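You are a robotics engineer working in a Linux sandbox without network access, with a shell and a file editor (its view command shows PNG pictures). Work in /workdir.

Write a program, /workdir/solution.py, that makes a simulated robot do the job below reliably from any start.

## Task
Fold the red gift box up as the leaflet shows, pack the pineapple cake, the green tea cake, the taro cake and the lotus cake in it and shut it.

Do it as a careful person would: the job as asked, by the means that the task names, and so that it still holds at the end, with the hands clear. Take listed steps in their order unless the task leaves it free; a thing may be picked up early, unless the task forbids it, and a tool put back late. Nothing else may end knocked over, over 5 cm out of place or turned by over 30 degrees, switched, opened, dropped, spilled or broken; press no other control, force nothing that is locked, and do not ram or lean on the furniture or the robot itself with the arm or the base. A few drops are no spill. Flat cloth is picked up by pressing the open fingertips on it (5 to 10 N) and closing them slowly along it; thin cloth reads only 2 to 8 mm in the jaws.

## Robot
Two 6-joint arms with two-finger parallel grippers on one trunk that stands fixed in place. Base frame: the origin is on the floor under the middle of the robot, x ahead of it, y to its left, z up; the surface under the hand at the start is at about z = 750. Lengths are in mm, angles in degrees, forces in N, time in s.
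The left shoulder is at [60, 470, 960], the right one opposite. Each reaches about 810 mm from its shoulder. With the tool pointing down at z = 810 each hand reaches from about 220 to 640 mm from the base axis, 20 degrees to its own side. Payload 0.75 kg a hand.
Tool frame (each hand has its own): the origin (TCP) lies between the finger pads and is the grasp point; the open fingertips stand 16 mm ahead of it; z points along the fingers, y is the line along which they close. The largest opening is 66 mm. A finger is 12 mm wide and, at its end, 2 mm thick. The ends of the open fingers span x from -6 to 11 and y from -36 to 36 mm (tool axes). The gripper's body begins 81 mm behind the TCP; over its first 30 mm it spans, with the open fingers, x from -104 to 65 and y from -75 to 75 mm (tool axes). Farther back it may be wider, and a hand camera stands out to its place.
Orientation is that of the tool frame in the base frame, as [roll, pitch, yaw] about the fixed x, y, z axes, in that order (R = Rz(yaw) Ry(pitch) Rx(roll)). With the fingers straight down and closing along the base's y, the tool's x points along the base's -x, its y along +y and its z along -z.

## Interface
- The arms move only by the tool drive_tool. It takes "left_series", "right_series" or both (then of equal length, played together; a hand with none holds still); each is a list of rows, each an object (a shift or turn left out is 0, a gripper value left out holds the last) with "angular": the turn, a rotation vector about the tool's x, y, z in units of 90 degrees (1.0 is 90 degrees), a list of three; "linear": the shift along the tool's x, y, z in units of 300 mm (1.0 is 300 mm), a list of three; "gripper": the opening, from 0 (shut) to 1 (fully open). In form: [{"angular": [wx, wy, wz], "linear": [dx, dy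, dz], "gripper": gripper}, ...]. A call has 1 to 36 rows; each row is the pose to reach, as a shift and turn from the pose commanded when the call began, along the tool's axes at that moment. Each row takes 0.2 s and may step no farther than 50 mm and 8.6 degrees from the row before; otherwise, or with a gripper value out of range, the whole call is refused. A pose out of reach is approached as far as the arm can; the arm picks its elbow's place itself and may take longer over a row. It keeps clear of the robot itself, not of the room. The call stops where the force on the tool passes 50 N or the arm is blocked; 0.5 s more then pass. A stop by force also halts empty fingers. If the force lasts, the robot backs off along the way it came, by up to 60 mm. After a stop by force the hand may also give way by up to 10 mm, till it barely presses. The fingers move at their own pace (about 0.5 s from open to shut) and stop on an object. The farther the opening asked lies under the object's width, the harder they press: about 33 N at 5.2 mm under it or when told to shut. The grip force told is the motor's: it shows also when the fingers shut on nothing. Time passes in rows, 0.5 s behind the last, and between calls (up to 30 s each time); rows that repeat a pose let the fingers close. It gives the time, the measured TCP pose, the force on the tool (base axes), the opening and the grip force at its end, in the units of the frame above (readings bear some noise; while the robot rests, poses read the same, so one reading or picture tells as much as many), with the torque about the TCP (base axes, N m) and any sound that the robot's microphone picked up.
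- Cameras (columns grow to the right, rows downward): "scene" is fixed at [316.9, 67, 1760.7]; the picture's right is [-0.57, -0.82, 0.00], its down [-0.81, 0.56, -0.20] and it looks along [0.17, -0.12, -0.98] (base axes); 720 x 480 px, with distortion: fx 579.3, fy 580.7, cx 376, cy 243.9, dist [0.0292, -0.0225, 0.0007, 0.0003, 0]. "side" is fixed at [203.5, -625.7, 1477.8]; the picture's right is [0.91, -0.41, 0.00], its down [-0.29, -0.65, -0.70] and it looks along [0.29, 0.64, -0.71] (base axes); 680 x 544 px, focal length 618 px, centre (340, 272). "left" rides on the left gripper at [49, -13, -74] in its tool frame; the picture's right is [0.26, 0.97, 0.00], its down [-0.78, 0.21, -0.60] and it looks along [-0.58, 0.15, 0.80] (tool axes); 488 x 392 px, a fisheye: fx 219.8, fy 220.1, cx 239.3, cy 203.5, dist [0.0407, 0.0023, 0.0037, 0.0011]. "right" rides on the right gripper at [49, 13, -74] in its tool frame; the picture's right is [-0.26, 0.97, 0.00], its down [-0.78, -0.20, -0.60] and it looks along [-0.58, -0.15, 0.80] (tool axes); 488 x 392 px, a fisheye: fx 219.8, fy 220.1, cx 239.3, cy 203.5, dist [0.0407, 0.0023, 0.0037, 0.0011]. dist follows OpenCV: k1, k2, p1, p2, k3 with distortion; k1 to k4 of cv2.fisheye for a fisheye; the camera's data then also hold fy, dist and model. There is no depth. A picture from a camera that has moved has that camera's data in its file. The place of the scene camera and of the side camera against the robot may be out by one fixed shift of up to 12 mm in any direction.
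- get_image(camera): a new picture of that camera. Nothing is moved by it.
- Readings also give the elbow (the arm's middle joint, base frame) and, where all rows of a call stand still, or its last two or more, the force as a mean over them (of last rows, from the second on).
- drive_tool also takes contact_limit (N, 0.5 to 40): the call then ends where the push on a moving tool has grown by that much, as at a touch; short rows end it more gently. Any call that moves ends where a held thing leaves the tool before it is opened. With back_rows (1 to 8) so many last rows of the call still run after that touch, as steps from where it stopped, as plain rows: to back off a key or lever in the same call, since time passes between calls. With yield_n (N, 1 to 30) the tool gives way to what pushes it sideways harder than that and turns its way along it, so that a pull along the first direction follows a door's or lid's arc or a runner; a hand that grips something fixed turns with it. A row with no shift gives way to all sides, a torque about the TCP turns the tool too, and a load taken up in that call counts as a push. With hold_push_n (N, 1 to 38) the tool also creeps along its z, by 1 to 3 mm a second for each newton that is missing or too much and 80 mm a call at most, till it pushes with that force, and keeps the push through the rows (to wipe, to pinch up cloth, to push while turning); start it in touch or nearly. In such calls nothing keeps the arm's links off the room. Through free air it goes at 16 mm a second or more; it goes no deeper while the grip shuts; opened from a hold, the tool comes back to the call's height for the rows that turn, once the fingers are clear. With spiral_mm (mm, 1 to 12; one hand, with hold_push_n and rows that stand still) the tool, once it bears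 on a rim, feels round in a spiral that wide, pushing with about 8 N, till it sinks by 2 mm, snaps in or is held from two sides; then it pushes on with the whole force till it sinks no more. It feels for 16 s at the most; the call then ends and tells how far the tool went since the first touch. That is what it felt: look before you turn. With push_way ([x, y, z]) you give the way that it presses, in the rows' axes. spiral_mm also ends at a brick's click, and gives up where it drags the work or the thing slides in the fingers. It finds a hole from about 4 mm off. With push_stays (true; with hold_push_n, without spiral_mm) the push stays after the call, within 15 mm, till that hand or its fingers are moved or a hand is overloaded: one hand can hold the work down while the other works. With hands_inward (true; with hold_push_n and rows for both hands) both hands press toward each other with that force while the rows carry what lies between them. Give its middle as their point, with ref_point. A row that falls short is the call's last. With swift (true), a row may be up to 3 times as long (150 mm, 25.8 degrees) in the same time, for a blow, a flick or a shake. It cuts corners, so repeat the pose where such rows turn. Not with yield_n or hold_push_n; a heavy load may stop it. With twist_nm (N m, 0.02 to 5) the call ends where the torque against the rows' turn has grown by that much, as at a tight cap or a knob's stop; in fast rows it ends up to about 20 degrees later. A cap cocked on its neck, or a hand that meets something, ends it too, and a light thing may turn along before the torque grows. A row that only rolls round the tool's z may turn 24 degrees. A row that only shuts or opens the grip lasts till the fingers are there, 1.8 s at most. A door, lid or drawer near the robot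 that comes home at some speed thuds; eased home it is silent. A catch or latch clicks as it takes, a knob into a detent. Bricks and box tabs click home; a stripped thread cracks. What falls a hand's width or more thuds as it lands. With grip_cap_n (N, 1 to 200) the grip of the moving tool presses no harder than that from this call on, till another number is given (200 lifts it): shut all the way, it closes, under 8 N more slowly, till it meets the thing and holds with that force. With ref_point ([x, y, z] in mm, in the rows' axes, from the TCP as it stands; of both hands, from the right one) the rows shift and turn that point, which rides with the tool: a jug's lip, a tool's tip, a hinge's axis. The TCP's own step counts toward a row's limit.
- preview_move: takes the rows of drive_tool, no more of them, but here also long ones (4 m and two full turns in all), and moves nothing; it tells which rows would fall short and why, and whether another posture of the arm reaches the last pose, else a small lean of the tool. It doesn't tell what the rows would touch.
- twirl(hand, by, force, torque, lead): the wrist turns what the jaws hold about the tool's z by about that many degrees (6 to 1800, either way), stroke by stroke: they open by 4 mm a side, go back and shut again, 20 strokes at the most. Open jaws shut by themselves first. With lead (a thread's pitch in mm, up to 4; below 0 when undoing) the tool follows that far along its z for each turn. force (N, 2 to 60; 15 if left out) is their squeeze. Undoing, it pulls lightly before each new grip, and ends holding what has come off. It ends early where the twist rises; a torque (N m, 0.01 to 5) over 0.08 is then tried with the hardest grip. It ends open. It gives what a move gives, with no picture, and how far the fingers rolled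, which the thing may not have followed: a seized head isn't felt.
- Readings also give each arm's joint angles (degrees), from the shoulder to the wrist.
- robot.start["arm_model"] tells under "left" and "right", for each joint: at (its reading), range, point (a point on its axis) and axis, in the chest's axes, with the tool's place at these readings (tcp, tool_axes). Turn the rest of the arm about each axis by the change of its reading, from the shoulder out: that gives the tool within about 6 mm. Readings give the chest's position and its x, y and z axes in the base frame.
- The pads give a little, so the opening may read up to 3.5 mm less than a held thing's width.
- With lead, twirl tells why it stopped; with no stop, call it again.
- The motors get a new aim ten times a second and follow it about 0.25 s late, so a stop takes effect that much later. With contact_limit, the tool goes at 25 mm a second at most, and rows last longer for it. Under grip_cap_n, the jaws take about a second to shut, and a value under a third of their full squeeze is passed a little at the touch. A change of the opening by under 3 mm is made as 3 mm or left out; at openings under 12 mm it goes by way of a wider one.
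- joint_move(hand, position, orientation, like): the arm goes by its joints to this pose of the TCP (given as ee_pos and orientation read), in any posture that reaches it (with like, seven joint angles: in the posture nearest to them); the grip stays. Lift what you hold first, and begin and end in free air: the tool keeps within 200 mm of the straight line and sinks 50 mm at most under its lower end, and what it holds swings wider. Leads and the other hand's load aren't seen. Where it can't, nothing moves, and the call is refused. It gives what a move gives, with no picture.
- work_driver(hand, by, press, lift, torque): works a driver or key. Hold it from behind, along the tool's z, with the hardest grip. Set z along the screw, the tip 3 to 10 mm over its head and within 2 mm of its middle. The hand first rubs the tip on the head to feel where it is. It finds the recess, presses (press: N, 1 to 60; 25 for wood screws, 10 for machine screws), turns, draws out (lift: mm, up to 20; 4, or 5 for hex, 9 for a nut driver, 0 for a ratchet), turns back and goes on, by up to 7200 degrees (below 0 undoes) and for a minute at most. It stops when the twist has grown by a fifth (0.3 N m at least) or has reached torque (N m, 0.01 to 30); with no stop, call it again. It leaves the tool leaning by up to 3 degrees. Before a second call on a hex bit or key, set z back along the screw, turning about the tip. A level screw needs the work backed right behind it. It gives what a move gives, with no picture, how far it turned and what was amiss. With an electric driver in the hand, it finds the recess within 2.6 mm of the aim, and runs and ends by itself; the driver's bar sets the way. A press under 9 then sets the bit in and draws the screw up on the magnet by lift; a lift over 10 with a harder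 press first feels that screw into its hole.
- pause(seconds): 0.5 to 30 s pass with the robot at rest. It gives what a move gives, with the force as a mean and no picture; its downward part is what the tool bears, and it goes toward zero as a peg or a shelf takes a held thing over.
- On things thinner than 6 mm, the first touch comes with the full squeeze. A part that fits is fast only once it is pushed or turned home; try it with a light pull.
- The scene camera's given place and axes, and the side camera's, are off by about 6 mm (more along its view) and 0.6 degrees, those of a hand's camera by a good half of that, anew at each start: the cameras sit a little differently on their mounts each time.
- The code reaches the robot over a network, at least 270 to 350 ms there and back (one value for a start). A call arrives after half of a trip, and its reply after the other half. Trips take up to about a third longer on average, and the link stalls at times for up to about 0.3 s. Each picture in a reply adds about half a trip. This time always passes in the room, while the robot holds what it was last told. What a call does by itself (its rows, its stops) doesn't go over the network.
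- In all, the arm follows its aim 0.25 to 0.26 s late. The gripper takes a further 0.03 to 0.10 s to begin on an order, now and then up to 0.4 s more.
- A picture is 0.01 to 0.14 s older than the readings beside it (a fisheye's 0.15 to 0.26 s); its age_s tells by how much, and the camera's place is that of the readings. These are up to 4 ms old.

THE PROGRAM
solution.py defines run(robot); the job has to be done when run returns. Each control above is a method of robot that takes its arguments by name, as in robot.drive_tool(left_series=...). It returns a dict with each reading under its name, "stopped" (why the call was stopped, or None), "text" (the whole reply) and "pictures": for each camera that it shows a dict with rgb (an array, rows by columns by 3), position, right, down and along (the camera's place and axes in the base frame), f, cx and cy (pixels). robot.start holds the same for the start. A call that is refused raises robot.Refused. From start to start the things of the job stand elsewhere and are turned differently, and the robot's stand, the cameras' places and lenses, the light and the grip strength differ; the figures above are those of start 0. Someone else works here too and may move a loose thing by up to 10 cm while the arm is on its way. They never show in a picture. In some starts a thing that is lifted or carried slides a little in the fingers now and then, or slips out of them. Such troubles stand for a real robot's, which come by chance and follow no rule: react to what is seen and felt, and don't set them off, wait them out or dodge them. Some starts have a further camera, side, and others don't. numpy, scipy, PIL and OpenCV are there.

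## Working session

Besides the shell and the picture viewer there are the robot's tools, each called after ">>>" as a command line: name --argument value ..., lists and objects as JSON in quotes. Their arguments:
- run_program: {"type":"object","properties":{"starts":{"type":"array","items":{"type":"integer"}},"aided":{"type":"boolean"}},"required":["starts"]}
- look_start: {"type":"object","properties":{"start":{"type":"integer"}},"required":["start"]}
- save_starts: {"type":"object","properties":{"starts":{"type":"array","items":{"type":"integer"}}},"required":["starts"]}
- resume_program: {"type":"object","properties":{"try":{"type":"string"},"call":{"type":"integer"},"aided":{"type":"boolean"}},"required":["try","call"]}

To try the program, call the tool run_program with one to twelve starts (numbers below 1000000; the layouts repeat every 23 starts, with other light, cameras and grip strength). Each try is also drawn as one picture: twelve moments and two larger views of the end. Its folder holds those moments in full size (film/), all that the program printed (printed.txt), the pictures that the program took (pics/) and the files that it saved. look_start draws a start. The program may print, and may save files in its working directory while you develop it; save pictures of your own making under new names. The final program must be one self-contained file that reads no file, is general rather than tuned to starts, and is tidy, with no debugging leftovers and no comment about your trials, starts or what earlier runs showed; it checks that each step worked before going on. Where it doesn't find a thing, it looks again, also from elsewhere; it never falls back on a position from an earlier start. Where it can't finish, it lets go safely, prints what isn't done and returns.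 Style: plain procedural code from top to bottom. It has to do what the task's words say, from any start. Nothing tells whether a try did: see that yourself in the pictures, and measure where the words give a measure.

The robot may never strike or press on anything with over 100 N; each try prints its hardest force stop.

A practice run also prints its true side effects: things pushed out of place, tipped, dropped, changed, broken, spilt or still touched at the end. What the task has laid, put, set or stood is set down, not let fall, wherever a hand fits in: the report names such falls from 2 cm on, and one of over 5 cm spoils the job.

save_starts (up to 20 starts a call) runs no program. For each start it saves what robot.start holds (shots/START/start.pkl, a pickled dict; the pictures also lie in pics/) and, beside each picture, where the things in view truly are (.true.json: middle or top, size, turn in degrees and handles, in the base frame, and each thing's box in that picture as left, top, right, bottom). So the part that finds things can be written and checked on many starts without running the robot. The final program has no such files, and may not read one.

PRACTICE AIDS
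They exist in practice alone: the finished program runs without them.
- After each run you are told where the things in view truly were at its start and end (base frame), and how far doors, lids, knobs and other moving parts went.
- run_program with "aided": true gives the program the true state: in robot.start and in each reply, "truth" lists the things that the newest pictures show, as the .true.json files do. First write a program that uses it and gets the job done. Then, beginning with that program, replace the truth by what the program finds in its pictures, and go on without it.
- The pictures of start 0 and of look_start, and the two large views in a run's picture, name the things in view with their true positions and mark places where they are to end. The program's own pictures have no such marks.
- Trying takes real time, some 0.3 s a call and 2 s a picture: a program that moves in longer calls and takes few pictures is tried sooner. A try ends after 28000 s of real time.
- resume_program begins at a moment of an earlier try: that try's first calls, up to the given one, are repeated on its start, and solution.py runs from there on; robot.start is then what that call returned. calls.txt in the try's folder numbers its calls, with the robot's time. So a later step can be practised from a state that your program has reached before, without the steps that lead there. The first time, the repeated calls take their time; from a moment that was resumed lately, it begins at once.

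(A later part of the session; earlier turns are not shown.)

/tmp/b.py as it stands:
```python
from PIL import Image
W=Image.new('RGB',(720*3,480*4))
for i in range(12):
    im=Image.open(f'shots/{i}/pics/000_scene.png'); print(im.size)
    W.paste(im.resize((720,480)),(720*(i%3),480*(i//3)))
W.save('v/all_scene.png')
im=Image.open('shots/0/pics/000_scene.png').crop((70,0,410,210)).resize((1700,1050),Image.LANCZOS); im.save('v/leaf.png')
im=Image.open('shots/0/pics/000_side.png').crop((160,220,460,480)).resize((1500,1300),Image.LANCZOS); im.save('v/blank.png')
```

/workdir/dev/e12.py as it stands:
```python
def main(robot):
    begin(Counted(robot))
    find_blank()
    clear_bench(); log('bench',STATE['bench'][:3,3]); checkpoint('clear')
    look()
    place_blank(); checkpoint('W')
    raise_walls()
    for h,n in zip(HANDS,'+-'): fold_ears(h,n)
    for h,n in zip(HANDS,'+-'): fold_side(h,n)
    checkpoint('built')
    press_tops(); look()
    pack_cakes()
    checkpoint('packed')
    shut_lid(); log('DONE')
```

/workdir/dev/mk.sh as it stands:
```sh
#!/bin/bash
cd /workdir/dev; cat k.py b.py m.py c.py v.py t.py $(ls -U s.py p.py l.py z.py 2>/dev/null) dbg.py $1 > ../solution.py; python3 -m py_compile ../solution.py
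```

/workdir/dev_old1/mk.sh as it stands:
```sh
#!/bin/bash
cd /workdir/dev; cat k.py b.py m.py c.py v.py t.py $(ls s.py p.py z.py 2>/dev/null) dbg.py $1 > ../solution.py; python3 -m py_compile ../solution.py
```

```bash
cd /workdir/dev; cat b.py v.py
```

```text
# ---------------------------------------------------------------- the box

def mirrored(half):
    return half + [(-u, v) for u, v in half[::-1]]


def make_panels():
    """name -> (parent, axis of the crease, its sense, its place, outline in the flat blank)."""
    notch = [(11 * np.sin(a), -107 + 11 * np.cos(a)) for a in np.radians([10, 30, 50, 70, 90])]
    panels = {
        "floor": (None, 0, 0, 0, mirrored([(88.3, -54), (88.3, 54)])),
        "front": ("floor", 0, -1, -54, mirrored(notch + [(85, -107), (85, -54)])),
        "back": ("floor", 0, 1, 54, mirrored([(85, 54), (85, 107)])),
        "lid": ("back", 0, 1, 107, mirrored([(77, 107), (77, 211.4)])),
        "tuck": ("lid", 0, 1, 211.4, mirrored([(72, 211.4), (72, 238), (69.7, 246), (65, 252.5), (58, 256.7), (50, 258)])),
    }
    ear = [(85, 56), (131, 57), (135, 61), (135, 88.5), (110, 103), (85, 104.5)]
    wing = [(77, 108.5), (89, 113), (99, 121), (110, 135), (120.5, 154), (120.5, 189.5), (77, 204.5)]
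    for s, n in ((1, "+"), (-1, "-")):
        for name, parent, at, outline in (
                ("outer", "floor", 88.3, [(88.3, -55), (142, -55), (142, 55), (88.3, 55)]),
                ("top", "outer" + n, 141.3, [(141.3, -51), (148.1, -51), (148.1, 51), (141.3, 51)]),
                ("inner", "top" + n, 148.1, [(148.1, -51), (199.3, -48), (199.3, 48), (148.1, 51)]),
                ("fear", "front", 85, [(u, -v) for u, v in ear[::-1]]),
                ("bear", "back", 85, ear),
                ("wing", "lid", 77, wing)):
            panels[name + n] = (parent, 1, -s, s * at, [(s * u, v) for u, v in outline[::s]])
    return panels


PANELS = make_panels()
CARD = 3.0


def panel_frames(folds):
    """Where each panel of the flat blank lies in the box's frame, for fold angles in degrees."""
    frames = {}
    for name, (parent, axis, sense, at, _) in PANELS.items():
        if parent is None:
            frames[name] = np.eye(4)
            continue
        p = np.array([at * axis, at * (1 - axis), CARD / 2])
        frames[name] = frames[parent] @ shift(*p) @ turn(axis, sense * np.radians(folds.get(name, 0))) @ shift(*-p)
    return frames


def make_rims():
    """name -> points along the panel's outline and the outward direction at each."""
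    rims = {}
    for name, panel in PANELS.items():
        corners = np.array(panel[4], float)
        points, normals, dense = [], [], []
        for a, b in zip(corners, np.roll(corners, -1, 0)):
            n = max(1, int(np.linalg.norm(b - a) / 5))
            d = unit(b - a)
            points += [np.r_[a + (b - a) * (i + 0.5) / n, 0] for i in range(n)]
            dense += [np.r_[a + (b - a) * i / n, 0] for i in range(n)]
            normals += [[d[1], -d[0], 0]] * n
        rims[name] = np.array(points), np.array(normals), np.array(dense)
    return rims


RIMS = make_rims()


def silhouette(pic, view, folds):
    """Rim points of the model that lie on its outline in the picture: panel, point, pixel, outward direction."""
    frames = panel_frames(folds)
    h, w = pic["rgb"].shape[:2]
    mask = np.zeros((h, w), np.uint8)
    names, points, pixels, normals = [], [], [], []
    for name, (P, N, dense) in RIMS.items():
        T = view @ frames[name]
        for z in (0, CARD / 2, CARD):
            cv2.fillPoly(mask, [np.round(project(pic, apply(T, dense + [0, 0, z])) * 8).astype(np.int32)], 1, shift=3)
        low, high = project(pic, apply(T, P)), project(pic, apply(T, P + [0, 0, CARD]))
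        along = project(pic, apply(T, P + np.cross([0, 0, 1], N))) - low
        n = np.c_[along[:, 1], -along[:, 0]] / (np.linalg.norm(along, axis=1)[:, None] + 1e-9)
        n *= np.sign(np.sum(n * (project(pic, apply(T, P + N)) - low), 1))[:, None]
        upper = np.sum((high - low) * n, 1) > 0
        names += [name] * len(P)
        points.append(P + np.outer(upper, [0, 0, CARD]))
        pixels.append(np.where(upper[:, None], high, low))
        normals.append(n)
    names, points, pixels, normals = np.array(names), np.vstack(points), np.vstack(pixels), np.vstack(normals)
    keep = np.all((pixels > 6) & (pixels < [w - 7, h - 7]), 1)
    for step in (2, 4):
        at = np.clip(np.round(pixels + step * normals).astype(int), 0, [w - 1, h - 1])
        keep &= mask[at[:, 1], at[:, 0]] == 0
    return names[keep], points[keep], pixels[keep], normals[keep], mask


def redness(pic):
    """How much of each pixel is red card (0 to 1), and its brightness against the table's."""
    if "red" not in pic:
        rgb = cv2.GaussianBlur(pic["rgb"].astype(np.float32), (0, 0), 0.7)
        low = rgb.min(2)
        pale = rgb[(low > 0.55 * rgb.max(2)) & (low > 0.7 * np.percentile(low, 98))]
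        rgb /= np.median(pale, 0) if len(pale) > 50 else 160.0
        rest = np.maximum(rgb[..., 1], 0.5 * (rgb[..., 1] + rgb[..., 2]))
        pic["even"] = rgb
        pic["red"] = (rgb[..., 0] - rest) / (rgb[..., 0] + rest + 0.15)
    return pic["red"], pic["even"]


def find_edges(pic, pixels, normals, reach):
    """For each outline point, how far outward the card really ends; NaN where that isn't seen."""
    red, even = redness(pic)
    steps = np.arange(-reach - 3, reach + 3.01, 0.5)
    at = (pixels[:, None] + steps[None, :, None] * normals[:, None]).astype(np.float32)
    r = cv2.remap(red, at[..., 0], at[..., 1], cv2.INTER_LINEAR)
    g = cv2.remap(even[..., 1], at[..., 0], at[..., 1], cv2.INTER_LINEAR)
    slope = g[:, 7:-5] - g[:, 5:-7]
    good = (r[:, 1:-11] > 0.2) & (r[:, 11:-1] < 0.14) & (g[:, 11:-1] > 0.55) & (slope > 0.04)
    good &= (slope >= g[:, 8:-4] - g[:, 6:-6]) & (slope >= g[:, 6:-6] - g[:, 4:-8])
    best = np.argmin(np.where(good, np.abs(steps[6:-6]) - 10 * slope, 1e3), 1)
    rows = np.arange(len(pixels))
    a, b, c = (g[rows, best + 7 + k] - g[rows, best + 5 + k] for k in (-1, 0, 1))
    fine = 0.25 * (a - c) / np.minimum(a - 2 * b + c, -1e-6)
    return np.where(good[rows, best], steps[6:-6][best] + np.clip(fine, -0.5, 0.5), np.nan)


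def votes(pic):
    """+1 where the picture shows red card, -1 where it shows the table, 0 elsewhere; at half size."""
    if "votes" not in pic:
        red, even = redness(pic)
        pic["votes"] = np.where(red > 0.22, 1, np.where(even[..., 1] > 0.5, -1, 0)).astype(np.float32)[::2, ::2]
    return pic["votes"]


OUTLINES = {name: np.vstack([np.linspace(a, b, 1 + int(np.linalg.norm(np.subtract(b, a)) / 30), endpoint=False)
                             for a, b in zip(panel[4], panel[4][1:] + panel[4][:1])]) for name, panel in PANELS.items()}


def overlap(pics, box, folds):
    """How well the model covers the red in the pictures, and no table."""
    frames = panel_frames(folds)
    points = np.vstack([apply(box @ frames[name], np.c_[P, np.full(len(P), CARD / 2)]) for name, P in OUTLINES.items()])
    cuts = np.cumsum([len(P) for P in OUTLINES.values()])[:-1]
    score = 0.0
    for pic in pics:
        mask = np.zeros(votes(pic).shape, np.uint8)
        for part in np.split(np.round(project(pic, apply(inv(pic["pose"]), points)) * 4).astype(np.int32), cuts):
            cv2.fillPoly(mask, [part], 1, shift=3)
        score += votes(pic)[mask > 0].sum() / max((votes(pic) > 0).sum(), 1000)
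    return score / len(pics)


def fit_edges(pics, box, folds, names, reaches=(8, 5, 3)):
    """Refine the box's place and the named folds on the card's outline; also gives how firmly each is fixed."""
    folds = dict(folds)
    spread = np.r_[10, 10, 0.1, [0.5 if name[:3] == "top" else 8.0 for name in names]]
    for reach in reaches:
        marks = []
        for pic in pics:
            panel, P, pixels, normals, _ = silhouette(pic, inv(pic["pose"]) @ box, folds)
            gap = find_edges(pic, pixels, normals, reach) if len(P) else np.zeros(0)
            seen = np.isfinite(gap)
            index = [list(PANELS).index(name) for name in panel[seen]]
            marks.append((pic, index, np.c_[P[seen], np.ones(seen.sum())], normals[seen], (pixels + normals * gap[:, None])[seen]))

        def misses(x):
            x = x * spread
            frames = np.array(list(panel_frames({**folds, **{n: folds.get(n, 0) + d for n, d in zip(names, x[3:])}}).values()))
            return np.concatenate([np.sum((project(pic, np.einsum("nij,nj->ni", (inv(pic["pose"]) @ box @ level(x[0], x[1], 0, x[2]) @ frames)[index], P))
                                           - goal) * normals, 1) for pic, index, P, normals, goal in marks])

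        x = np.zeros(len(spread))
        first = misses(x)
        J = np.array([misses(step) - first for step in 1e-3 * np.eye(len(x))]).T / 1e-3
        for _ in range(6):
            weight = 1 / (1 + (4 * (first + J @ x) / reach) ** 2)
            firmness = 0.25 * J.T @ (J * weight[:, None]) + np.eye(len(x))
            x = -np.linalg.solve(firmness, 0.25 * J.T @ (weight * first))
        x = x * spread
        box = box @ level(x[0], x[1], 0, x[2])
        folds.update({n: folds.get(n, 0) + d for n, d in zip(names, x[3:])})
    return box, folds, np.sqrt(np.diag(np.linalg.inv(firmness))) * spread


RANGES = {"front": (0, 108), "back": (0, 108), "lid": (-84, 96), "tuck": (-48, 108), "outer": (0, 96), "top": (0, 96),
          "inner": (0, 96), "fear": (-60, 108), "bear": (-60, 108), "wing": (-24, 108)}


def fit_box(pics, groups):
    """Bring the model into line with the pictures; each group names folds that are searched for together."""
    box, folds = STATE["box"], dict(STATE["folds"])
    for step in (12, 6, 3):
        for names in map(str.split, groups):
            ranges = [np.arange(*RANGES[name.strip("+-")] + (6.0 * len(names),)) if step > 3 else folds[name] + np.arange(-6, 7, 3)
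                      for name in names]
            old = [folds.get(name, 0) for name in names]
            best = max(itertools.product(*ranges),
                       key=lambda new: overlap(pics, box, {**folds, **dict(zip(names, new))}) - 2e-5 * np.abs(np.subtract(new, old)).sum())
            folds.update(zip(names, best))
        for _ in range(12):
            tries = [box] + [box @ level(x, y, 0, w / 150) for x, y, w in step * np.vstack([np.eye(3), -np.eye(3)])]
            best = np.argmax([overlap(pics, T, folds) for T in tries])
            if best == 0:
                break
            box = tries[best]
    STATE["box"], STATE["folds"], STATE["doubt"] = fit_edges(pics, box, folds, list(folds))
    return overlap(pics, STATE["box"], STATE["folds"])
```

```bash
cd /workdir/dev; ./mk.sh e12.py; cat p.py l.py; cat s.sh
```

```text
# ---------------------------------------------------------------- the cakes

FACES = [(54.0, 33.0, 22.0), (54.0, 22.0, 33.0), (33.0, 22.0, 54.0)]


def patch(pic, frame, half):
    """Logarithm of the picture on a frame's xy plane, one cell a millimetre."""
    X, Y = np.mgrid[-half:half + 1, -half:half + 1]
    at = project(pic, apply(inv(pic["pose"]) @ frame, np.stack([X, Y, 0 * X], -1))).astype(np.float32)
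    return np.log(cv2.remap(redness(pic)[1], at[..., 0], at[..., 1], cv2.INTER_LINEAR, borderMode=cv2.BORDER_REPLICATE) + 0.1)


def fit_face(pic, xy, size, reach=22):
    """The best match of a carton's top face near a place: sharpness of its four edges, and its pose."""
    a, b, half = int(size[0]), int(size[1]), reach + 32

    def match(yaw):
        frame = level(*xy, STATE["box"][2, 3] + size[2], np.radians(yaw))
        image = cv2.GaussianBlur(patch(pic, frame, half), (0, 0), 0.8)
        ends = np.linalg.norm(cv2.blur(np.gradient(image, axis=0), (b - 4 | 1, 1)), axis=2)
        sides = np.linalg.norm(cv2.blur(np.gradient(image, axis=1), (1, a - 4 | 1)), axis=2)
        edges = [np.roll(ends, k, 0) for k in (a // 2, a // 2 - a)] + [np.roll(sides, k, 1) for k in (b // 2, b // 2 - b)]
        score = (4 / np.sum(1 / (np.array(edges) + 1e-6), 0))[32:-32, 32:-32]
        i, j = np.unravel_index(np.argmax(score), score.shape)
        return score[i, j], yaw, frame @ shift(i - reach + a % 2 / 2, j - reach + b % 2 / 2, 0)

    yaw = max(map(match, range(0, 180, 5)), key=lambda found: found[0])[1]
    return max(map(match, range(yaw - 3, yaw + 4)), key=lambda found: found[0])[::2]


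def tint(pic, top, size):
    """Colour of a top face against the table round it: red and blue over green, and brightness."""
    image = patch(pic, top, 55)
    a, b = int(size[0] / 2) - 3, int(size[1] / 2) - 3
    ring = np.vstack([image[0], image[-1], image[:, 0], image[:, -1]])
    table = np.median(ring[ring.min(1) >= np.median(ring.min(1))], 0)
    r, g, b = np.mean(image[55 - a:56 + a, 55 - b:56 + b], (0, 1)) - table
    return np.array([r - g, b - g, g])


TINTS = {"pineapple": (0.16, -0.92), "green tea": (-0.29, -0.38), "taro": (0.16, 0.33), "lotus": (0.06, -0.045)}


def check_cake(pic, name, xy, reach=22):
    """The named cake's top face and size near a place in a picture; None if it isn't there."""
    found = []
    for size in FACES:
        sharpness, top = fit_face(pic, xy, size, reach)
        colour = tint(pic, top, size)
        odd = np.log(complex(*colour[:2]) / complex(*TINTS[name]) + 1e-9)
        if sharpness > 0.015 and abs(odd.real) < 1.1 and abs(odd.imag) < 0.55 and colour[2] > -1.1:
            found.append((sharpness * (1 if size == FACES[0] else 0.6), top, size))
    return max(found, key=lambda face: face[0])[1:] if found else None


def spot_cakes(pics):
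    """For each cake, the places where the pictures agree on a blot of its tint, the likeliest first."""
    sums, count = dict.fromkeys(TINTS, 0), 0.3
    for pic in pics:
        red, even = (from_above(pic, image, STATE["box"][2, 3] + 18, 3.0) for image in redness(pic))
        seen = even.max(2) > 0.35
        card = cv2.dilate(cv2.erode(np.uint8(red > 0.2), np.ones((4, 4))), np.ones((11, 11))) > 0
        chroma = np.log((even[..., ::2] + 0.1) / (even[..., 1:2] + 0.1)) * (seen & ~card)[..., None]
        table = [cv2.medianBlur(np.uint8(np.clip(128 + 400 * chroma[..., k], 0, 255)), 35) / 400 - 0.32 for k in (0, 1)]
        for name, colour in TINTS.items():
            share = (chroma[..., 0] - table[0] + 1j * (chroma[..., 1] - table[1])) / complex(*colour)
            blot = np.clip(share.real - 0.7 * np.abs(share.imag), -1, 1) * (seen & ~card) * np.where(np.abs(share) < 6, 1, -1)
            sums[name] += seen * (cv2.blur(blot, (11, 11)) - 2 * np.abs(cv2.blur(blot, (35, 35))))
        count += seen
    places = {}
    for name in TINTS:
        score = cv2.GaussianBlur(sums[name] / count, (0, 0), 1.5)
        peaks = np.argwhere((score == cv2.dilate(score, np.ones((21, 21)))) & (score > 0.1))
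        places[name] = [3.0 * at - [0, 750] for at in sorted(peaks, key=lambda at: -score[tuple(at)])[:4]]
    return places


def find_cakes(names):
    """Look the table over, from other places if need be, till the named cakes are found."""
    pics, missing = [], list(names)
    for waists in ((35, 0), (-20, 55), (15, 70)):
        for waist in waists:
            for hands in ([HANDS] if waist < 40 else [HANDS[:1], HANDS[1:]]):
                rows = {hand: swing(hand, np.r_[np.radians(waist) * (hand in hands), HOME[1:]], 66) for hand in HANDS}
                send({hand: rows[hand] + rows[hand][-1:] for hand in HANDS})
                pics += [snap(name) for name in hands + tuple(STATE["fixed"])]
        places = spot_cakes(pics)
        for name in list(missing):
            for xy in places[name]:
                fits = []
                for pic in pics[::-1]:
                    fit = check_cake(pic, name, xy, 14)
                    if fit and any(fit[1] == size and abs(top[:2, 0] @ fit[0][:2, 0]) > 0.98 and
                                   np.linalg.norm((top - fit[0])[:2, 3]) < 9 for top, size in fits):
                        STATE["cakes"][name] = fit
                        missing.remove(name)
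                        break
                    fits += [fit] if fit else []
                if name not in missing:
                    break
        if not missing:
            return pics
    raise Trouble("not found: " + ", ".join(missing))


def choose_grasp(top, size, packing):
    """The hand and the fingertips' pose on a cake; for packing upright and on its ends."""
    choices = []
    for hand in HANDS:
        for quarter in (1, 3) if packing else range(4):
            for tilt in (0,) if packing else (0, 15, -15, 30, -30, 40, -40):
                grasp = shift(0, 0, -5) @ turn(2, quarter * np.pi / 2) @ turn(1, np.radians(180 + tilt)) @ shift(0, 0, 5 if packing else 9)
                T = top @ grasp
                if (all(reachable(hand, shift(6, -6 * SIDE[hand], z) @ T) for z in (0, 45)) and reachable(hand, T @ shift(0, 0, -80))
                        and apply(T, HAND_CORNERS[HAND_CORNERS[:, 2] < 0])[:, 2].min() > STATE["box"][2, 3] + 32):
                    q = joints_for(hand, T)
                    choices.append((abs(tilt) / 15 + quarter % 2 + abs(q[5]) / 2 - SIDE[hand] * top[1, 3] / 100, hand, grasp))
    return min(choices, key=lambda choice: choice[0])[1:] if choices else None


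def pick(name, packing):
    """Go over a cake, look at it from there, and take it gently; gives the hand and its grasp."""
    for _ in range(5):
        top, size = STATE["cakes"][name]
        choice = choose_grasp(top, size, packing)
        if choice is None:
            raise Trouble("the %s cake is out of reach" % name)
        hand, grasp = choice
        above = top @ grasp @ shift(0, 0, -80)
        send({hand: swing(hand, joints_for(hand, above), 66), other(hand): swing(other(hand), HOME)})
        settle(hand, 2)
        fit = check_cake(snap(hand), name, top[:2, 3])
        if fit is None:
            find_cakes([name])
            continue
        STATE["cakes"][name] = fit
        seen = fit[0] @ turn(2, np.pi * (fit[0][:2, 0] @ top[:2, 0] < 0))
        if fit[1] == size and np.linalg.norm((seen - top)[:2, 3]) < 12 and seen[:2, 0] @ top[:2, 0] > 0.97:
            break
    else:
        raise Trouble("the %s cake doesn't stay in its place" % name)
    move(hand, seen @ grasp @ shift(0, 0, -28))
    settle(hand)
    move(hand, seen @ grasp, speed=40)
    settle(hand)
    move(hand, grip=0, grip_cap_n=4.5)
    STATE["carrying"] = hand, seen @ grasp
    move(hand, shift(0, 0, 34) @ seen @ grasp, speed=60)
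    if abs(STATE["reply"][hand + "_grip_width"] - np.abs(grasp[:2, 1]) @ size[:2]) > 6:
        raise Trouble("the %s cake isn't in the fingers" % name)
    return hand, grasp


def in_the_way(xy, margin=0):
    """Whether a cake there would be met by the blank on its way, or by the hands at work."""
    start, goal = ((T @ MIDDLE)[:2, 3] for T in (STATE["box"], STATE["bench"]))
    return min(np.linalg.norm(np.linspace(start, goal, 12) - xy, axis=1) - np.linspace(265, 290, 12)) < margin


def park(name):
    """Set a cake down on a free place beside the work, within easy reach."""
    hand, grasp = pick(name, False)
    start, size = ARM[hand]["aim"] @ inv(grasp), STATE["cakes"][name][1]
    others = [top[:2, 3] for key, (top, _) in STATE["cakes"].items() if key != name]
    spots = [np.array([x, SIDE[hand] * y]) for x in range(340, 521, 30) for y in range(300, 581, 35)]
    spots = [xy for xy in spots if not in_the_way(xy, 15) and on_table(xy, 60) and all(np.linalg.norm(xy - p) > 105 for p in others)]
    for xy in sorted(spots, key=lambda xy: xy[0] + abs(xy[1])):
        for spin in np.radians([0, 30, -30, 60, -60, 90, -90, 120, -120]):
            path = [shift(*(t * (xy - start[:2, 3])), 0) @ start @ turn(2, t * spin) for t in np.linspace(0, 1, 9)]
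            goal = shift(0, 0, -34) @ path[-1]
            if all(reachable(hand, T @ grasp) for T in path + [goal]) and reachable(hand, goal @ grasp @ shift(0, 0, -65)):
                move(hand, *[T @ grasp for T in path], speed=140)
                move(hand, goal @ grasp, speed=40)
                STATE["cakes"][name], STATE["carrying"] = (goal, size), None
                return release(hand, 66)
    move(hand, shift(0, 0, -34) @ start @ grasp, speed=40)
    raise Trouble("there is no free place for the %s cake" % name)


def pack(name, u, v):
    """Set a cake down on the floor of the box."""
    if choose_grasp(*STATE["cakes"][name], True) is None:
        park(name)
    hand = choose_grasp(*STATE["cakes"][name], True)[0]
    goal = level(STATE["bench"][0, 3] + 10, 45 * SIDE[hand], STATE["box"][2, 3], np.pi / 2)
    if not reachable(hand, tool([u - 12 * SIDE[hand], v, 90], -UP, [0, 1, 0])):
        bring(hand, goal)
        look()
    hand, grasp = pick(name, True)
    size = STATE["cakes"][name][1]
    goals = [STATE["box"] @ level(u, v, CARD + size[2], yaw) @ grasp for yaw in (0, np.pi)]
    goal = min(goals, key=lambda T: T[0, 0])
    over = shift(0, 0, 70) @ goal
    near = shift(0, SIDE[hand] * 190 - (goal - STATE["box"])[1, 3], 0)
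    move(hand, *straight(hand, near @ shift(0, 0, 32) @ goal), near @ over, over, speed=140)
    settle(hand)
    move(hand, shift(0, 0, 26) @ goal, speed=60)
    settle(hand)
    move(hand, goal, speed=30)
    STATE["cakes"][name], STATE["carrying"] = (goal @ inv(grasp), size), None
    move(hand, grip=size[0] + 7)
    move(hand, shift(0, 0, 20) @ goal, speed=40)
    move(hand, over, near @ over, grip_cap_n=200)


# ---------------------------------------------------------------- the lid

def lid_frame(panel, **folds):
    return STATE["box"] @ panel_frames({**STATE["folds"], **folds})[panel]


def astride(hand, frame, u, v, slant, off=0.0):
    """The fingertips on either side of a panel's plane, coming from the hand's own side."""
    s, a = SIDE[hand], np.radians(slant)
    return frame @ pose(axes([-s * np.cos(a), -np.sin(a), 0], [0, 45 - slant, 0]), [s * u, v, CARD / 2 + off])


def fold_wing(hand, name):
    """Lead a wing of the upright lid round its crease with one finger, while the other passes behind the lid."""
    def at(angle, radius=32):
        a = np.radians(angle)
        x, off = radius * np.cos(a) + 3.5 * np.sin(a), radius * np.sin(a) - 2 * np.cos(a)
        grip = 42 if angle < 100 else off + np.interp(angle, [120, 150], [8, 2])
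        return astride(hand, lid_frame("lid"), 77 + x, 170, 25, off - grip / 2), grip

    start, end = min(STATE["folds"].get(name, 0), 70) - 28, 157
    go(hand, shift(0, 0, 40) @ at(start, 70)[0], 42)
    move(hand, at(start, 70)[0], at(start)[0])
    settle(hand, 2)
    angles = np.r_[np.linspace(start, end, 22), end, end, np.linspace(end, 88, 8)]
    send({hand: [(command_for(hand, at(a)[0], 3 * lid_frame(name, **{name: a})[:3, 2]), at(a)[1]) for a in angles]})
    move(hand, ARM[hand]["aim"] @ shift(0, 0, -70))
    STATE["folds"][name] = 90


def work_wing(hand, name):
    """One hand stands the lid upright and holds it across its flat tuck flap; the other folds its wing."""
    holder, rest = other(hand), STATE["folds"]["lid"]
    arc = [astride(holder, lid_frame("lid", lid=a), 5, 193, 78) for a in np.linspace(rest, 0, 6)]
    go(holder, arc[0] @ shift(0, 0, -110), 50)
    move(holder, arc[0])
    move(holder, grip=0)
    move(holder, *arc, speed=70, force=-10 * UP)
    STATE["folds"]["lid"] = 0
    fold_wing(hand, name)
    STATE["folds"]["lid"] = max(rest, -28)
    move(holder, astride(holder, lid_frame("lid"), 5, 193, 78), speed=70, force=-3 * UP)
    move(holder, grip=50)
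    move(holder, ARM[holder]["aim"] @ shift(0, 0, -110))


def hold_tray():
    wall = leaning("right", apply(STATE["box"], [-86, 0, 57]), 45)
    go("right", shift(0, -10, 25) @ wall, 0)
    settle("right")
    move("right", wall, speed=30)
    move("right", force=-18 * UP)


def work_tuck():
    """Take the tuck flap by its faces and turn it round its crease."""
    lid, tuck = STATE["folds"]["lid"], STATE["folds"]["tuck"]
    arc = [astride("left", lid_frame("tuck", lid=a, tuck=b), 0, 221, 68) for a, b in
           np.vstack([np.linspace((lid, tuck), (-48, 108), 10), np.linspace((-48, 108), (-30, 55), 5)])]
    hold_tray()
    go("left", arc[0] @ shift(0, 0, -90), 50)
    move("left", arc[0])
    settle("left", 2)
    move("left", grip=0)
    move("left", *arc, speed=70)
    move("left", grip=40)
    move("left", arc[-1] @ shift(0, 0, -70))
    let_go("right")
    STATE["folds"].update(lid=-30, tuck=55)


def lead_tuck():
    """Draw the lid down by its tuck flap with one fingertip, and lead that in behind the front wall."""
    def at(p, lean):
        R = turn(1, np.radians(lean))[:3, :3] @ axes([0, -0.4, -1], [0, -1, 0])
        return pose(R, p - 33 * R[:, 1] * np.sign(R[0, 1]) + 2 * UP)

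    lid, tuck = STATE["folds"]["lid"], STATE["folds"]["tuck"]
    first = at(apply(lid_frame("tuck"), [0, 244, -14]), 0)
    go("left", shift(0, 0, 70) @ first, 66)
    move("left", first)
    settle("left")
    keys = np.array([(lid, tuck, 0, 0), (min(lid + 35, 54), max(tuck, 62), 0, 0), (57, 85, 6, 2), (60, 108, 14, 4), (60, 108, 14, 4), (76, 106, 19, 4)])
    rows = []
    for A, B in zip(keys, keys[1:]):
        for lid, tuck, lean, push in np.linspace(A, B, 4 + int(np.abs(B - A).max() / 4))[1:]:
            F = lid_frame("tuck", lid=lid, tuck=tuck)
            rows.append((command_for("left", at(apply(F, [0, 244, 0]), lean), push * (F[:3, 2] - 0.5 * UP)), 66))
    send({"left": rows})


def work_lid():
    """One hand holds the tray while the other tucks the lid in; then the first presses the lid down."""
    hold_tray()
    lead_tuck()
    shut = leaning("right", apply(STATE["box"], [-45, -15, 55]), 30)
    let_go("right", 45)
    move("right", shift(0, 0, 45) @ shut, shift(0, 0, 14) @ shut, speed=50)
    move("left", ARM["left"]["aim"] @ shift(0, 0, -60), speed=40)
    for z in (7, 0):
        if tip_pose("right")[2, 3] > ARM["right"]["aim"][2, 3] + 11:
            raise Trouble("the lid doesn't go down")
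        move("right", shift(0, 0, z) @ shut, speed=25, force=(z - 12) * UP)
    let_go("right")
    STATE["folds"].update(lid=90, tuck=90)
#!/bin/bash
# short log: s.sh [n]
/workdir/dev/l.sh ${1:-1} | grep -v "^look\|near\|CHECKP\|   ! .*stopped\|^> survey" | sed 's/^#\([0-9]*\) look:/#\1/' | awk '/^>>/{printf "%s ",$0;next}{print}' | sed 's/>> //g' | cut -c1-${2:-190}
```

>>> run_program --starts '[13,10,9]' --aided true

```text
start 13: the program ran to its end; ended at 770 s after 381 calls; force stops 0; side effects: none; picture: runs/066_start13/film.png
truly, at the start (base frame, mm): red gift box middle [399.0, -41.0, 743.0], turned 28.0 degrees; pineapple cake middle [561.0, 215.0, 753.0], turned -177.0 degrees; red gift box inside top [397.0, -38.0, 745.0], turned 28.0 degrees; green tea cake middle [367.0, 319.0, 753.0], turned -52.0 degrees; taro cake middle [366.0, -259.0, 753.0], turned -147.0 degrees; lotus cake middle [503.0, -405.0, 753.0], turned -41.0 degrees; red gift box left front ear middle [340.0, -161.0, 743.0], turned to -0.0 degrees (shut 90.0, open 0.0); red gift box front wall middle [436.0, -112.0, 743.0], turned to 0.0 degrees (shut 90.0, open 0.0); red gift box left outer wall middle [297.0, -94.0, 743.0], turned to -0.0 degrees (shut 90.0, open 0.0); red gift box lid middle [326.0, 100.0, 743.0], turned to -0.0 degrees (shut 90.0, open 0.0); red gift box tuck flap middle [291.0, 167.0, 743.0], turned to -0.0 degrees (shut 90.0, open 0.0); red gift box left wall top middle [271.0, -108.0, 743.0], turned to 0.0 degrees (shut 90.0, open 0.0); red gift box left inner wall middle [245.0, -122.0, 743.0], turned to 0.0 degrees (shut 90.0, open 0.0); red gift box right lid wing middle [410.0, 146.0, 743.0], turned to 0.0 degrees (shut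 90.0, open 0.0); red gift box back wall middle [362.0, 30.0, 743.0], turned to -0.0 degrees (shut 90.0, open 0.0); red gift box left lid wing middle [240.0, 57.0, 743.0], turned to 0.0 degrees (shut 90.0, open 0.0)
truly, at the end (base frame, mm): red gift box middle [427.0, 45.0, 743.0], turned 81.0 degrees; pineapple cake middle [338.0, 441.0, 753.0], turned -177.0 degrees; red gift box inside top [423.0, 45.0, 745.0], turned 81.0 degrees; green tea cake middle [367.0, 319.0, 753.0], turned -52.0 degrees; taro cake middle [345.0, -301.0, 753.0], turned -147.0 degrees; lotus cake middle [503.0, -405.0, 753.0], turned -41.0 degrees; red gift box right lid wing middle [327.0, 157.0, 818.0], turned to 1.1 degrees (shut 90.0, open 0.0); red gift box right inner wall middle [448.0, 184.0, 784.0], turned to 60.0 degrees (shut 90.0, open 0.0); red gift box left lid wing middle [298.0, -33.0, 818.0], turned to 0.9 degrees (shut 90.0, open 0.0); red gift box right back ear middle [403.0, 136.0, 774.0], turned to 86.5 degrees (shut 90.0, open 0.0); red gift box left front ear middle [451.0, -50.0, 773.0], turned to 78.1 degrees (shut 90.0, open 0.0); red gift box right wall top middle [449.0, 186.0, 757.0], turned to 26.9 degrees (shut 90.0, open 0.0); red gift box left back ear middle [377.0, -36.0, 774.0], turned to 83.9 degrees (shut 90.0, open 0.0); red gift box left inner wall middle [402.0, -128.0, 743.0], turned to -0.0 degrees (shut 90.0, open 0.0); red gift box left wall top middle [406.0, -99.0, 743.0], turned to -0.0 degrees (shut 90.0, open 0.0); red gift box left outer wall middle [410.0, -69.0, 743.0], turned to 0.0 degrees (shut 90.0, open 0.0)
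truly, parts that move: red gift box left front ear turns from 90 (shut) to 0 (open) degrees: -0 at the start, -49.4 to 153.3 on the way, 78.1 at the end; red gift box front wall turns from 90 (shut) to 0 (open) degrees: 0 at the start, 0 to 154 on the way, 77.4 at the end; red gift box left outer wall turns from 90 (shut) to 0 (open) degrees: -0 at the start, -0 to 2.6 on the way, 0 at the end; red gift box lid turns from 90 (shut) to 0 (open) degrees: -0 at the start, -94.8 to 65.5 on the way, -48.5 at the end; red gift box tuck flap turns from 90 (shut) to 0 (open) degrees: -0 at the start, -1.5 to 11.8 on the way, -1.4 at the end; red gift box left wall top turns from 90 (shut) to 0 (open) degrees: 0 at the start, 0 to 0.1 on the way, -0 at the end; red gift box left inner wall turns from 90 (shut) to 0 (open) degrees: 0 at the start, 0 to 0 on the way, -0 at the end; red gift box right lid wing turns from 90 (shut) to 0 (open) degrees: 0 at the start, 0 to 1.2 on the way, 1.1 at the end
EXC

start 10: the program ran to its end; ended at 1059 s after 503 calls; force stops 0; side effects: none; picture: runs/066_start10/film.png
truly, at the start (base frame, mm): red gift box middle [355.0, -42.0, 751.0], turned -85.0 degrees; pineapple cake middle [434.0, 206.0, 761.0], turned -139.0 degrees; red gift box inside top [359.0, -42.0, 753.0], turned -85.0 degrees; green tea cake middle [305.0, 324.0, 761.0], turned 130.0 degrees; taro cake middle [466.0, -296.0, 761.0], turned -160.0 degrees; lotus cake middle [537.0, -450.0, 761.0], turned -170.0 degrees; red gift box right inner wall middle [369.0, -216.0, 751.0], turned to 0.0 degrees (shut 90.0, open 0.0); red gift box right wall top middle [367.0, -187.0, 751.0], turned to 0.0 degrees (shut 90.0, open 0.0); red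 gift box right outer wall middle [364.0, -157.0, 751.0], turned to -0.0 degrees (shut 90.0, open 0.0); red gift box left front ear middle [268.0, 59.0, 751.0], turned to -0.0 degrees (shut 90.0, open 0.0); red gift box left outer wall middle [346.0, 72.0, 751.0], turned to -0.0 degrees (shut 90.0, open 0.0); red gift box right back ear middle [443.0, -144.0, 751.0], turned to 0.0 degrees (shut 90.0, open 0.0); red gift box right front ear middle [285.0, -157.0, 751.0], turned to -0.0 degrees (shut 90.0, open 0.0); red gift box left wall top middle [344.0, 102.0, 751.0], turned to 0.0 degrees (shut 90.0, open 0.0); red gift box left inner wall middle [341.0, 131.0, 751.0], turned to 0.0 degrees (shut 90.0, open 0.0); red gift box front wall middle [275.0, -49.0, 751.0], turned to 0.0 degrees (shut 90.0, open 0.0)
truly, at the end (base frame, mm): red gift box right wall top middle [416.0, 103.0, 805.0], turned to 88.1 degrees (shut 90.0, open 0.0); red gift box left wall top middle [417.0, -67.0, 804.0], turned to 90.7 degrees (shut 90.0, open 0.0); red gift box right outer wall middle [416.0, 106.0, 778.0], turned to 89.5 degrees (shut 90.0, open 0.0); red gift box left outer wall middle [417.0, -71.0, 778.0], turned to 89.5 degrees (shut 90.0, open 0.0); red gift box right lid wing middle [415.0, 95.0, 783.0], turned to 88.8 degrees (shut 90.0, open 0.0); red gift box left lid wing middle [417.0, -60.0, 783.0], turned to 88.8 degrees (shut 90.0, open 0.0); red gift box right inner wall middle [416.0, 99.0, 779.0], turned to 91.2 degrees (shut 90.0, open 0.0); red gift box left inner wall middle [417.0, -64.0, 778.0], turned to 88.5 degrees (shut 90.0, open 0.0); red gift box lid middle [416.0, 18.0, 802.0], turned to 91.4 degrees (shut 90.0, open 0.0); red gift box back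 wall middle [363.0, 17.0, 778.0], turned to 91.2 degrees (shut 90.0, open 0.0); red gift box front wall middle [471.0, 18.0, 778.0], turned to 89.3 degrees (shut 90.0, open 0.0); leaflet middle [819.0, -93.0, 883.0], turned -96.0 degrees
truly, parts that move: red gift box right inner wall turns from 90 (shut) to 0 (open) degrees: 0 at the start, 0 to 131.4 on the way, 91.2 at the end; red gift box right wall top turns from 90 (shut) to 0 (open) degrees: 0 at the start, 0 to 91.7 on the way, 88.1 at the end; red gift box right outer wall turns from 90 (shut) to 0 (open) degrees: -0 at the start, -0 to 90.6 on the way, 89.5 at the end; red gift box left front ear turns from 90 (shut) to 0 (open) degrees: -0 at the start, -71.1 to 153.3 on the way, 89.5 at the end; red gift box left outer wall turns from 90 (shut) to 0 (open) degrees: -0 at the start, -0.1 to 90.7 on the way, 89.5 at the end; red gift box right back ear turns from 90 (shut) to 0 (open) degrees: 0 at the start, -71.8 to 167.7 on the way, 89.5 at the end; red gift box right front ear turns from 90 (shut) to 0 (open) degrees: -0 at the start, -71.1 to 155.4 on the way, 89.5 at the end; red gift box left wall top turns from 90 (shut) to 0 (open) degrees: 0 at the start, -2.3 to 92.1 on the way, 90.7 at the end

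start 9: the program ran to its end; ended at 658 s after 343 calls; force stops 0; side effects: none; picture: runs/066_start9/film.png
truly, at the start (base frame, mm): red gift box middle [341.0, 117.0, 742.0], turned -70.0 degrees; pineapple cake middle [498.0, 358.0, 751.0], turned 29.0 degrees; red gift box inside top [345.0, 119.0, 743.0], turned -70.0 degrees; green tea cake middle [398.0, 380.0, 751.0], turned 122.0 degrees; taro cake middle [307.0, -188.0, 751.0], turned 107.0 degrees; lotus cake middle [450.0, -161.0, 751.0], turned 150.0 degrees; red gift box left back ear middle [378.0, 246.0, 742.0], turned to 0.0 degrees (shut 90.0, open 0.0); red gift box left lid wing middle [458.0, 263.0, 742.0], turned to 0.0 degrees (shut 90.0, open 0.0); red gift box left inner wall middle [281.0, 281.0, 742.0], turned to 0.0 degrees (shut 90.0, open 0.0); red gift box left wall top middle [291.0, 253.0, 742.0], turned to 0.0 degrees (shut 90.0, open 0.0); red gift box left outer wall middle [301.0, 225.0, 742.0], turned to -0.0 degrees (shut 90.0, open 0.0); red gift box right front ear middle [304.0, -12.0, 742.0], turned to -0.0 degrees (shut 90.0, open 0.0); red gift box right outer wall middle [381.0, 9.0, 742.0], turned to -0.0 degrees (shut 90.0, open 0.0); red gift box right wall top middle [391.0, -19.0, 742.0], turned to 0.0 degrees (shut 90.0, open 0.0); red gift box lid middle [491.0, 172.0, 742.0], turned to -0.0 degrees (shut 90.0, open 0.0); red gift box right inner wall middle [401.0, -46.0, 742.0], turned to 0.0 degrees (shut 90.0, open 0.0)
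truly, at the end (base frame, mm): red gift box middle [429.0, 0.0, 742.0], turned 92.0 degrees; pineapple cake middle [464.0, 410.0, 751.0], turned 29.0 degrees; red gift box inside top [425.0, 0.0, 743.0], turned 92.0 degrees; green tea cake middle [343.0, 443.0, 751.0], turned 121.0 degrees; taro cake middle [347.0, -300.0, 751.0], turned 107.0 degrees; lotus cake middle [465.0, -299.0, 751.0], turned 150.0 degrees; red gift box right inner wall middle [424.0, 171.0, 754.0], turned to 21.5 degrees (shut 90.0, open 0.0); red gift box right lid wing middle [299.0, 93.0, 807.0], turned to 1.1 degrees (shut 90.0, open 0.0); red gift box right back ear middle [383.0, 84.0, 775.0], turned to 88.5 degrees (shut 90.0, open 0.0); red gift box left lid wing middle [304.0, -100.0, 807.0], turned to 1.1 degrees (shut 90.0, open 0.0); red gift box left back ear middle [387.0, -87.0, 775.0], turned to 87.7 degrees (shut 90.0, open 0.0); red gift box right front ear middle [465.0, 90.0, 772.0], turned to 79.0 degrees (shut 90.0, open 0.0); red gift box right wall top middle [425.0, 145.0, 743.0], turned to 4.2 degrees (shut 90.0, open 0.0); red gift box left inner wall middle [433.0, -174.0, 742.0], turned to -0.0 degrees (shut 90.0, open 0.0); red gift box left front ear middle [469.0, -88.0, 772.0], turned to 79.2 degrees (shut 90.0, open 0.0); red gift box left wall top middle [433.0, -145.0, 742.0], turned to 0.0 degrees (shut 90.0, open 0.0)
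truly, parts that move: red gift box left back ear turns from 90 (shut) to 0 (open) degrees: 0 at the start, -36.3 to 170.6 on the way, 87.7 at the end; red gift box left lid wing turns from 90 (shut) to 0 (open) degrees: 0 at the start, 0 to 6.5 on the way, 1.1 at the end; red gift box left inner wall turns from 90 (shut) to 0 (open) degrees: 0 at the start, 0 to 0 on the way, -0 at the end; red gift box left wall top turns from 90 (shut) to 0 (open) degrees: 0 at the start, 0 to 0 on the way, 0 at the end; red gift box left outer wall turns from 90 (shut) to 0 (open) degrees: -0 at the start, -0 to 0.4 on the way, 0.1 at the end; red gift box right front ear turns from 90 (shut) to 0 (open) degrees: -0 at the start, -72.3 to 155 on the way, 79 at the end; red gift box right outer wall turns from 90 (shut) to 0 (open) degrees: -0 at the start, -0 to 0.6 on the way, 0.6 at the end; red gift box right wall top turns from 90 (shut) to 0 (open) degrees: 0 at the start, 0 to 15.5 on the way, 4.2 at the end
EXC
```

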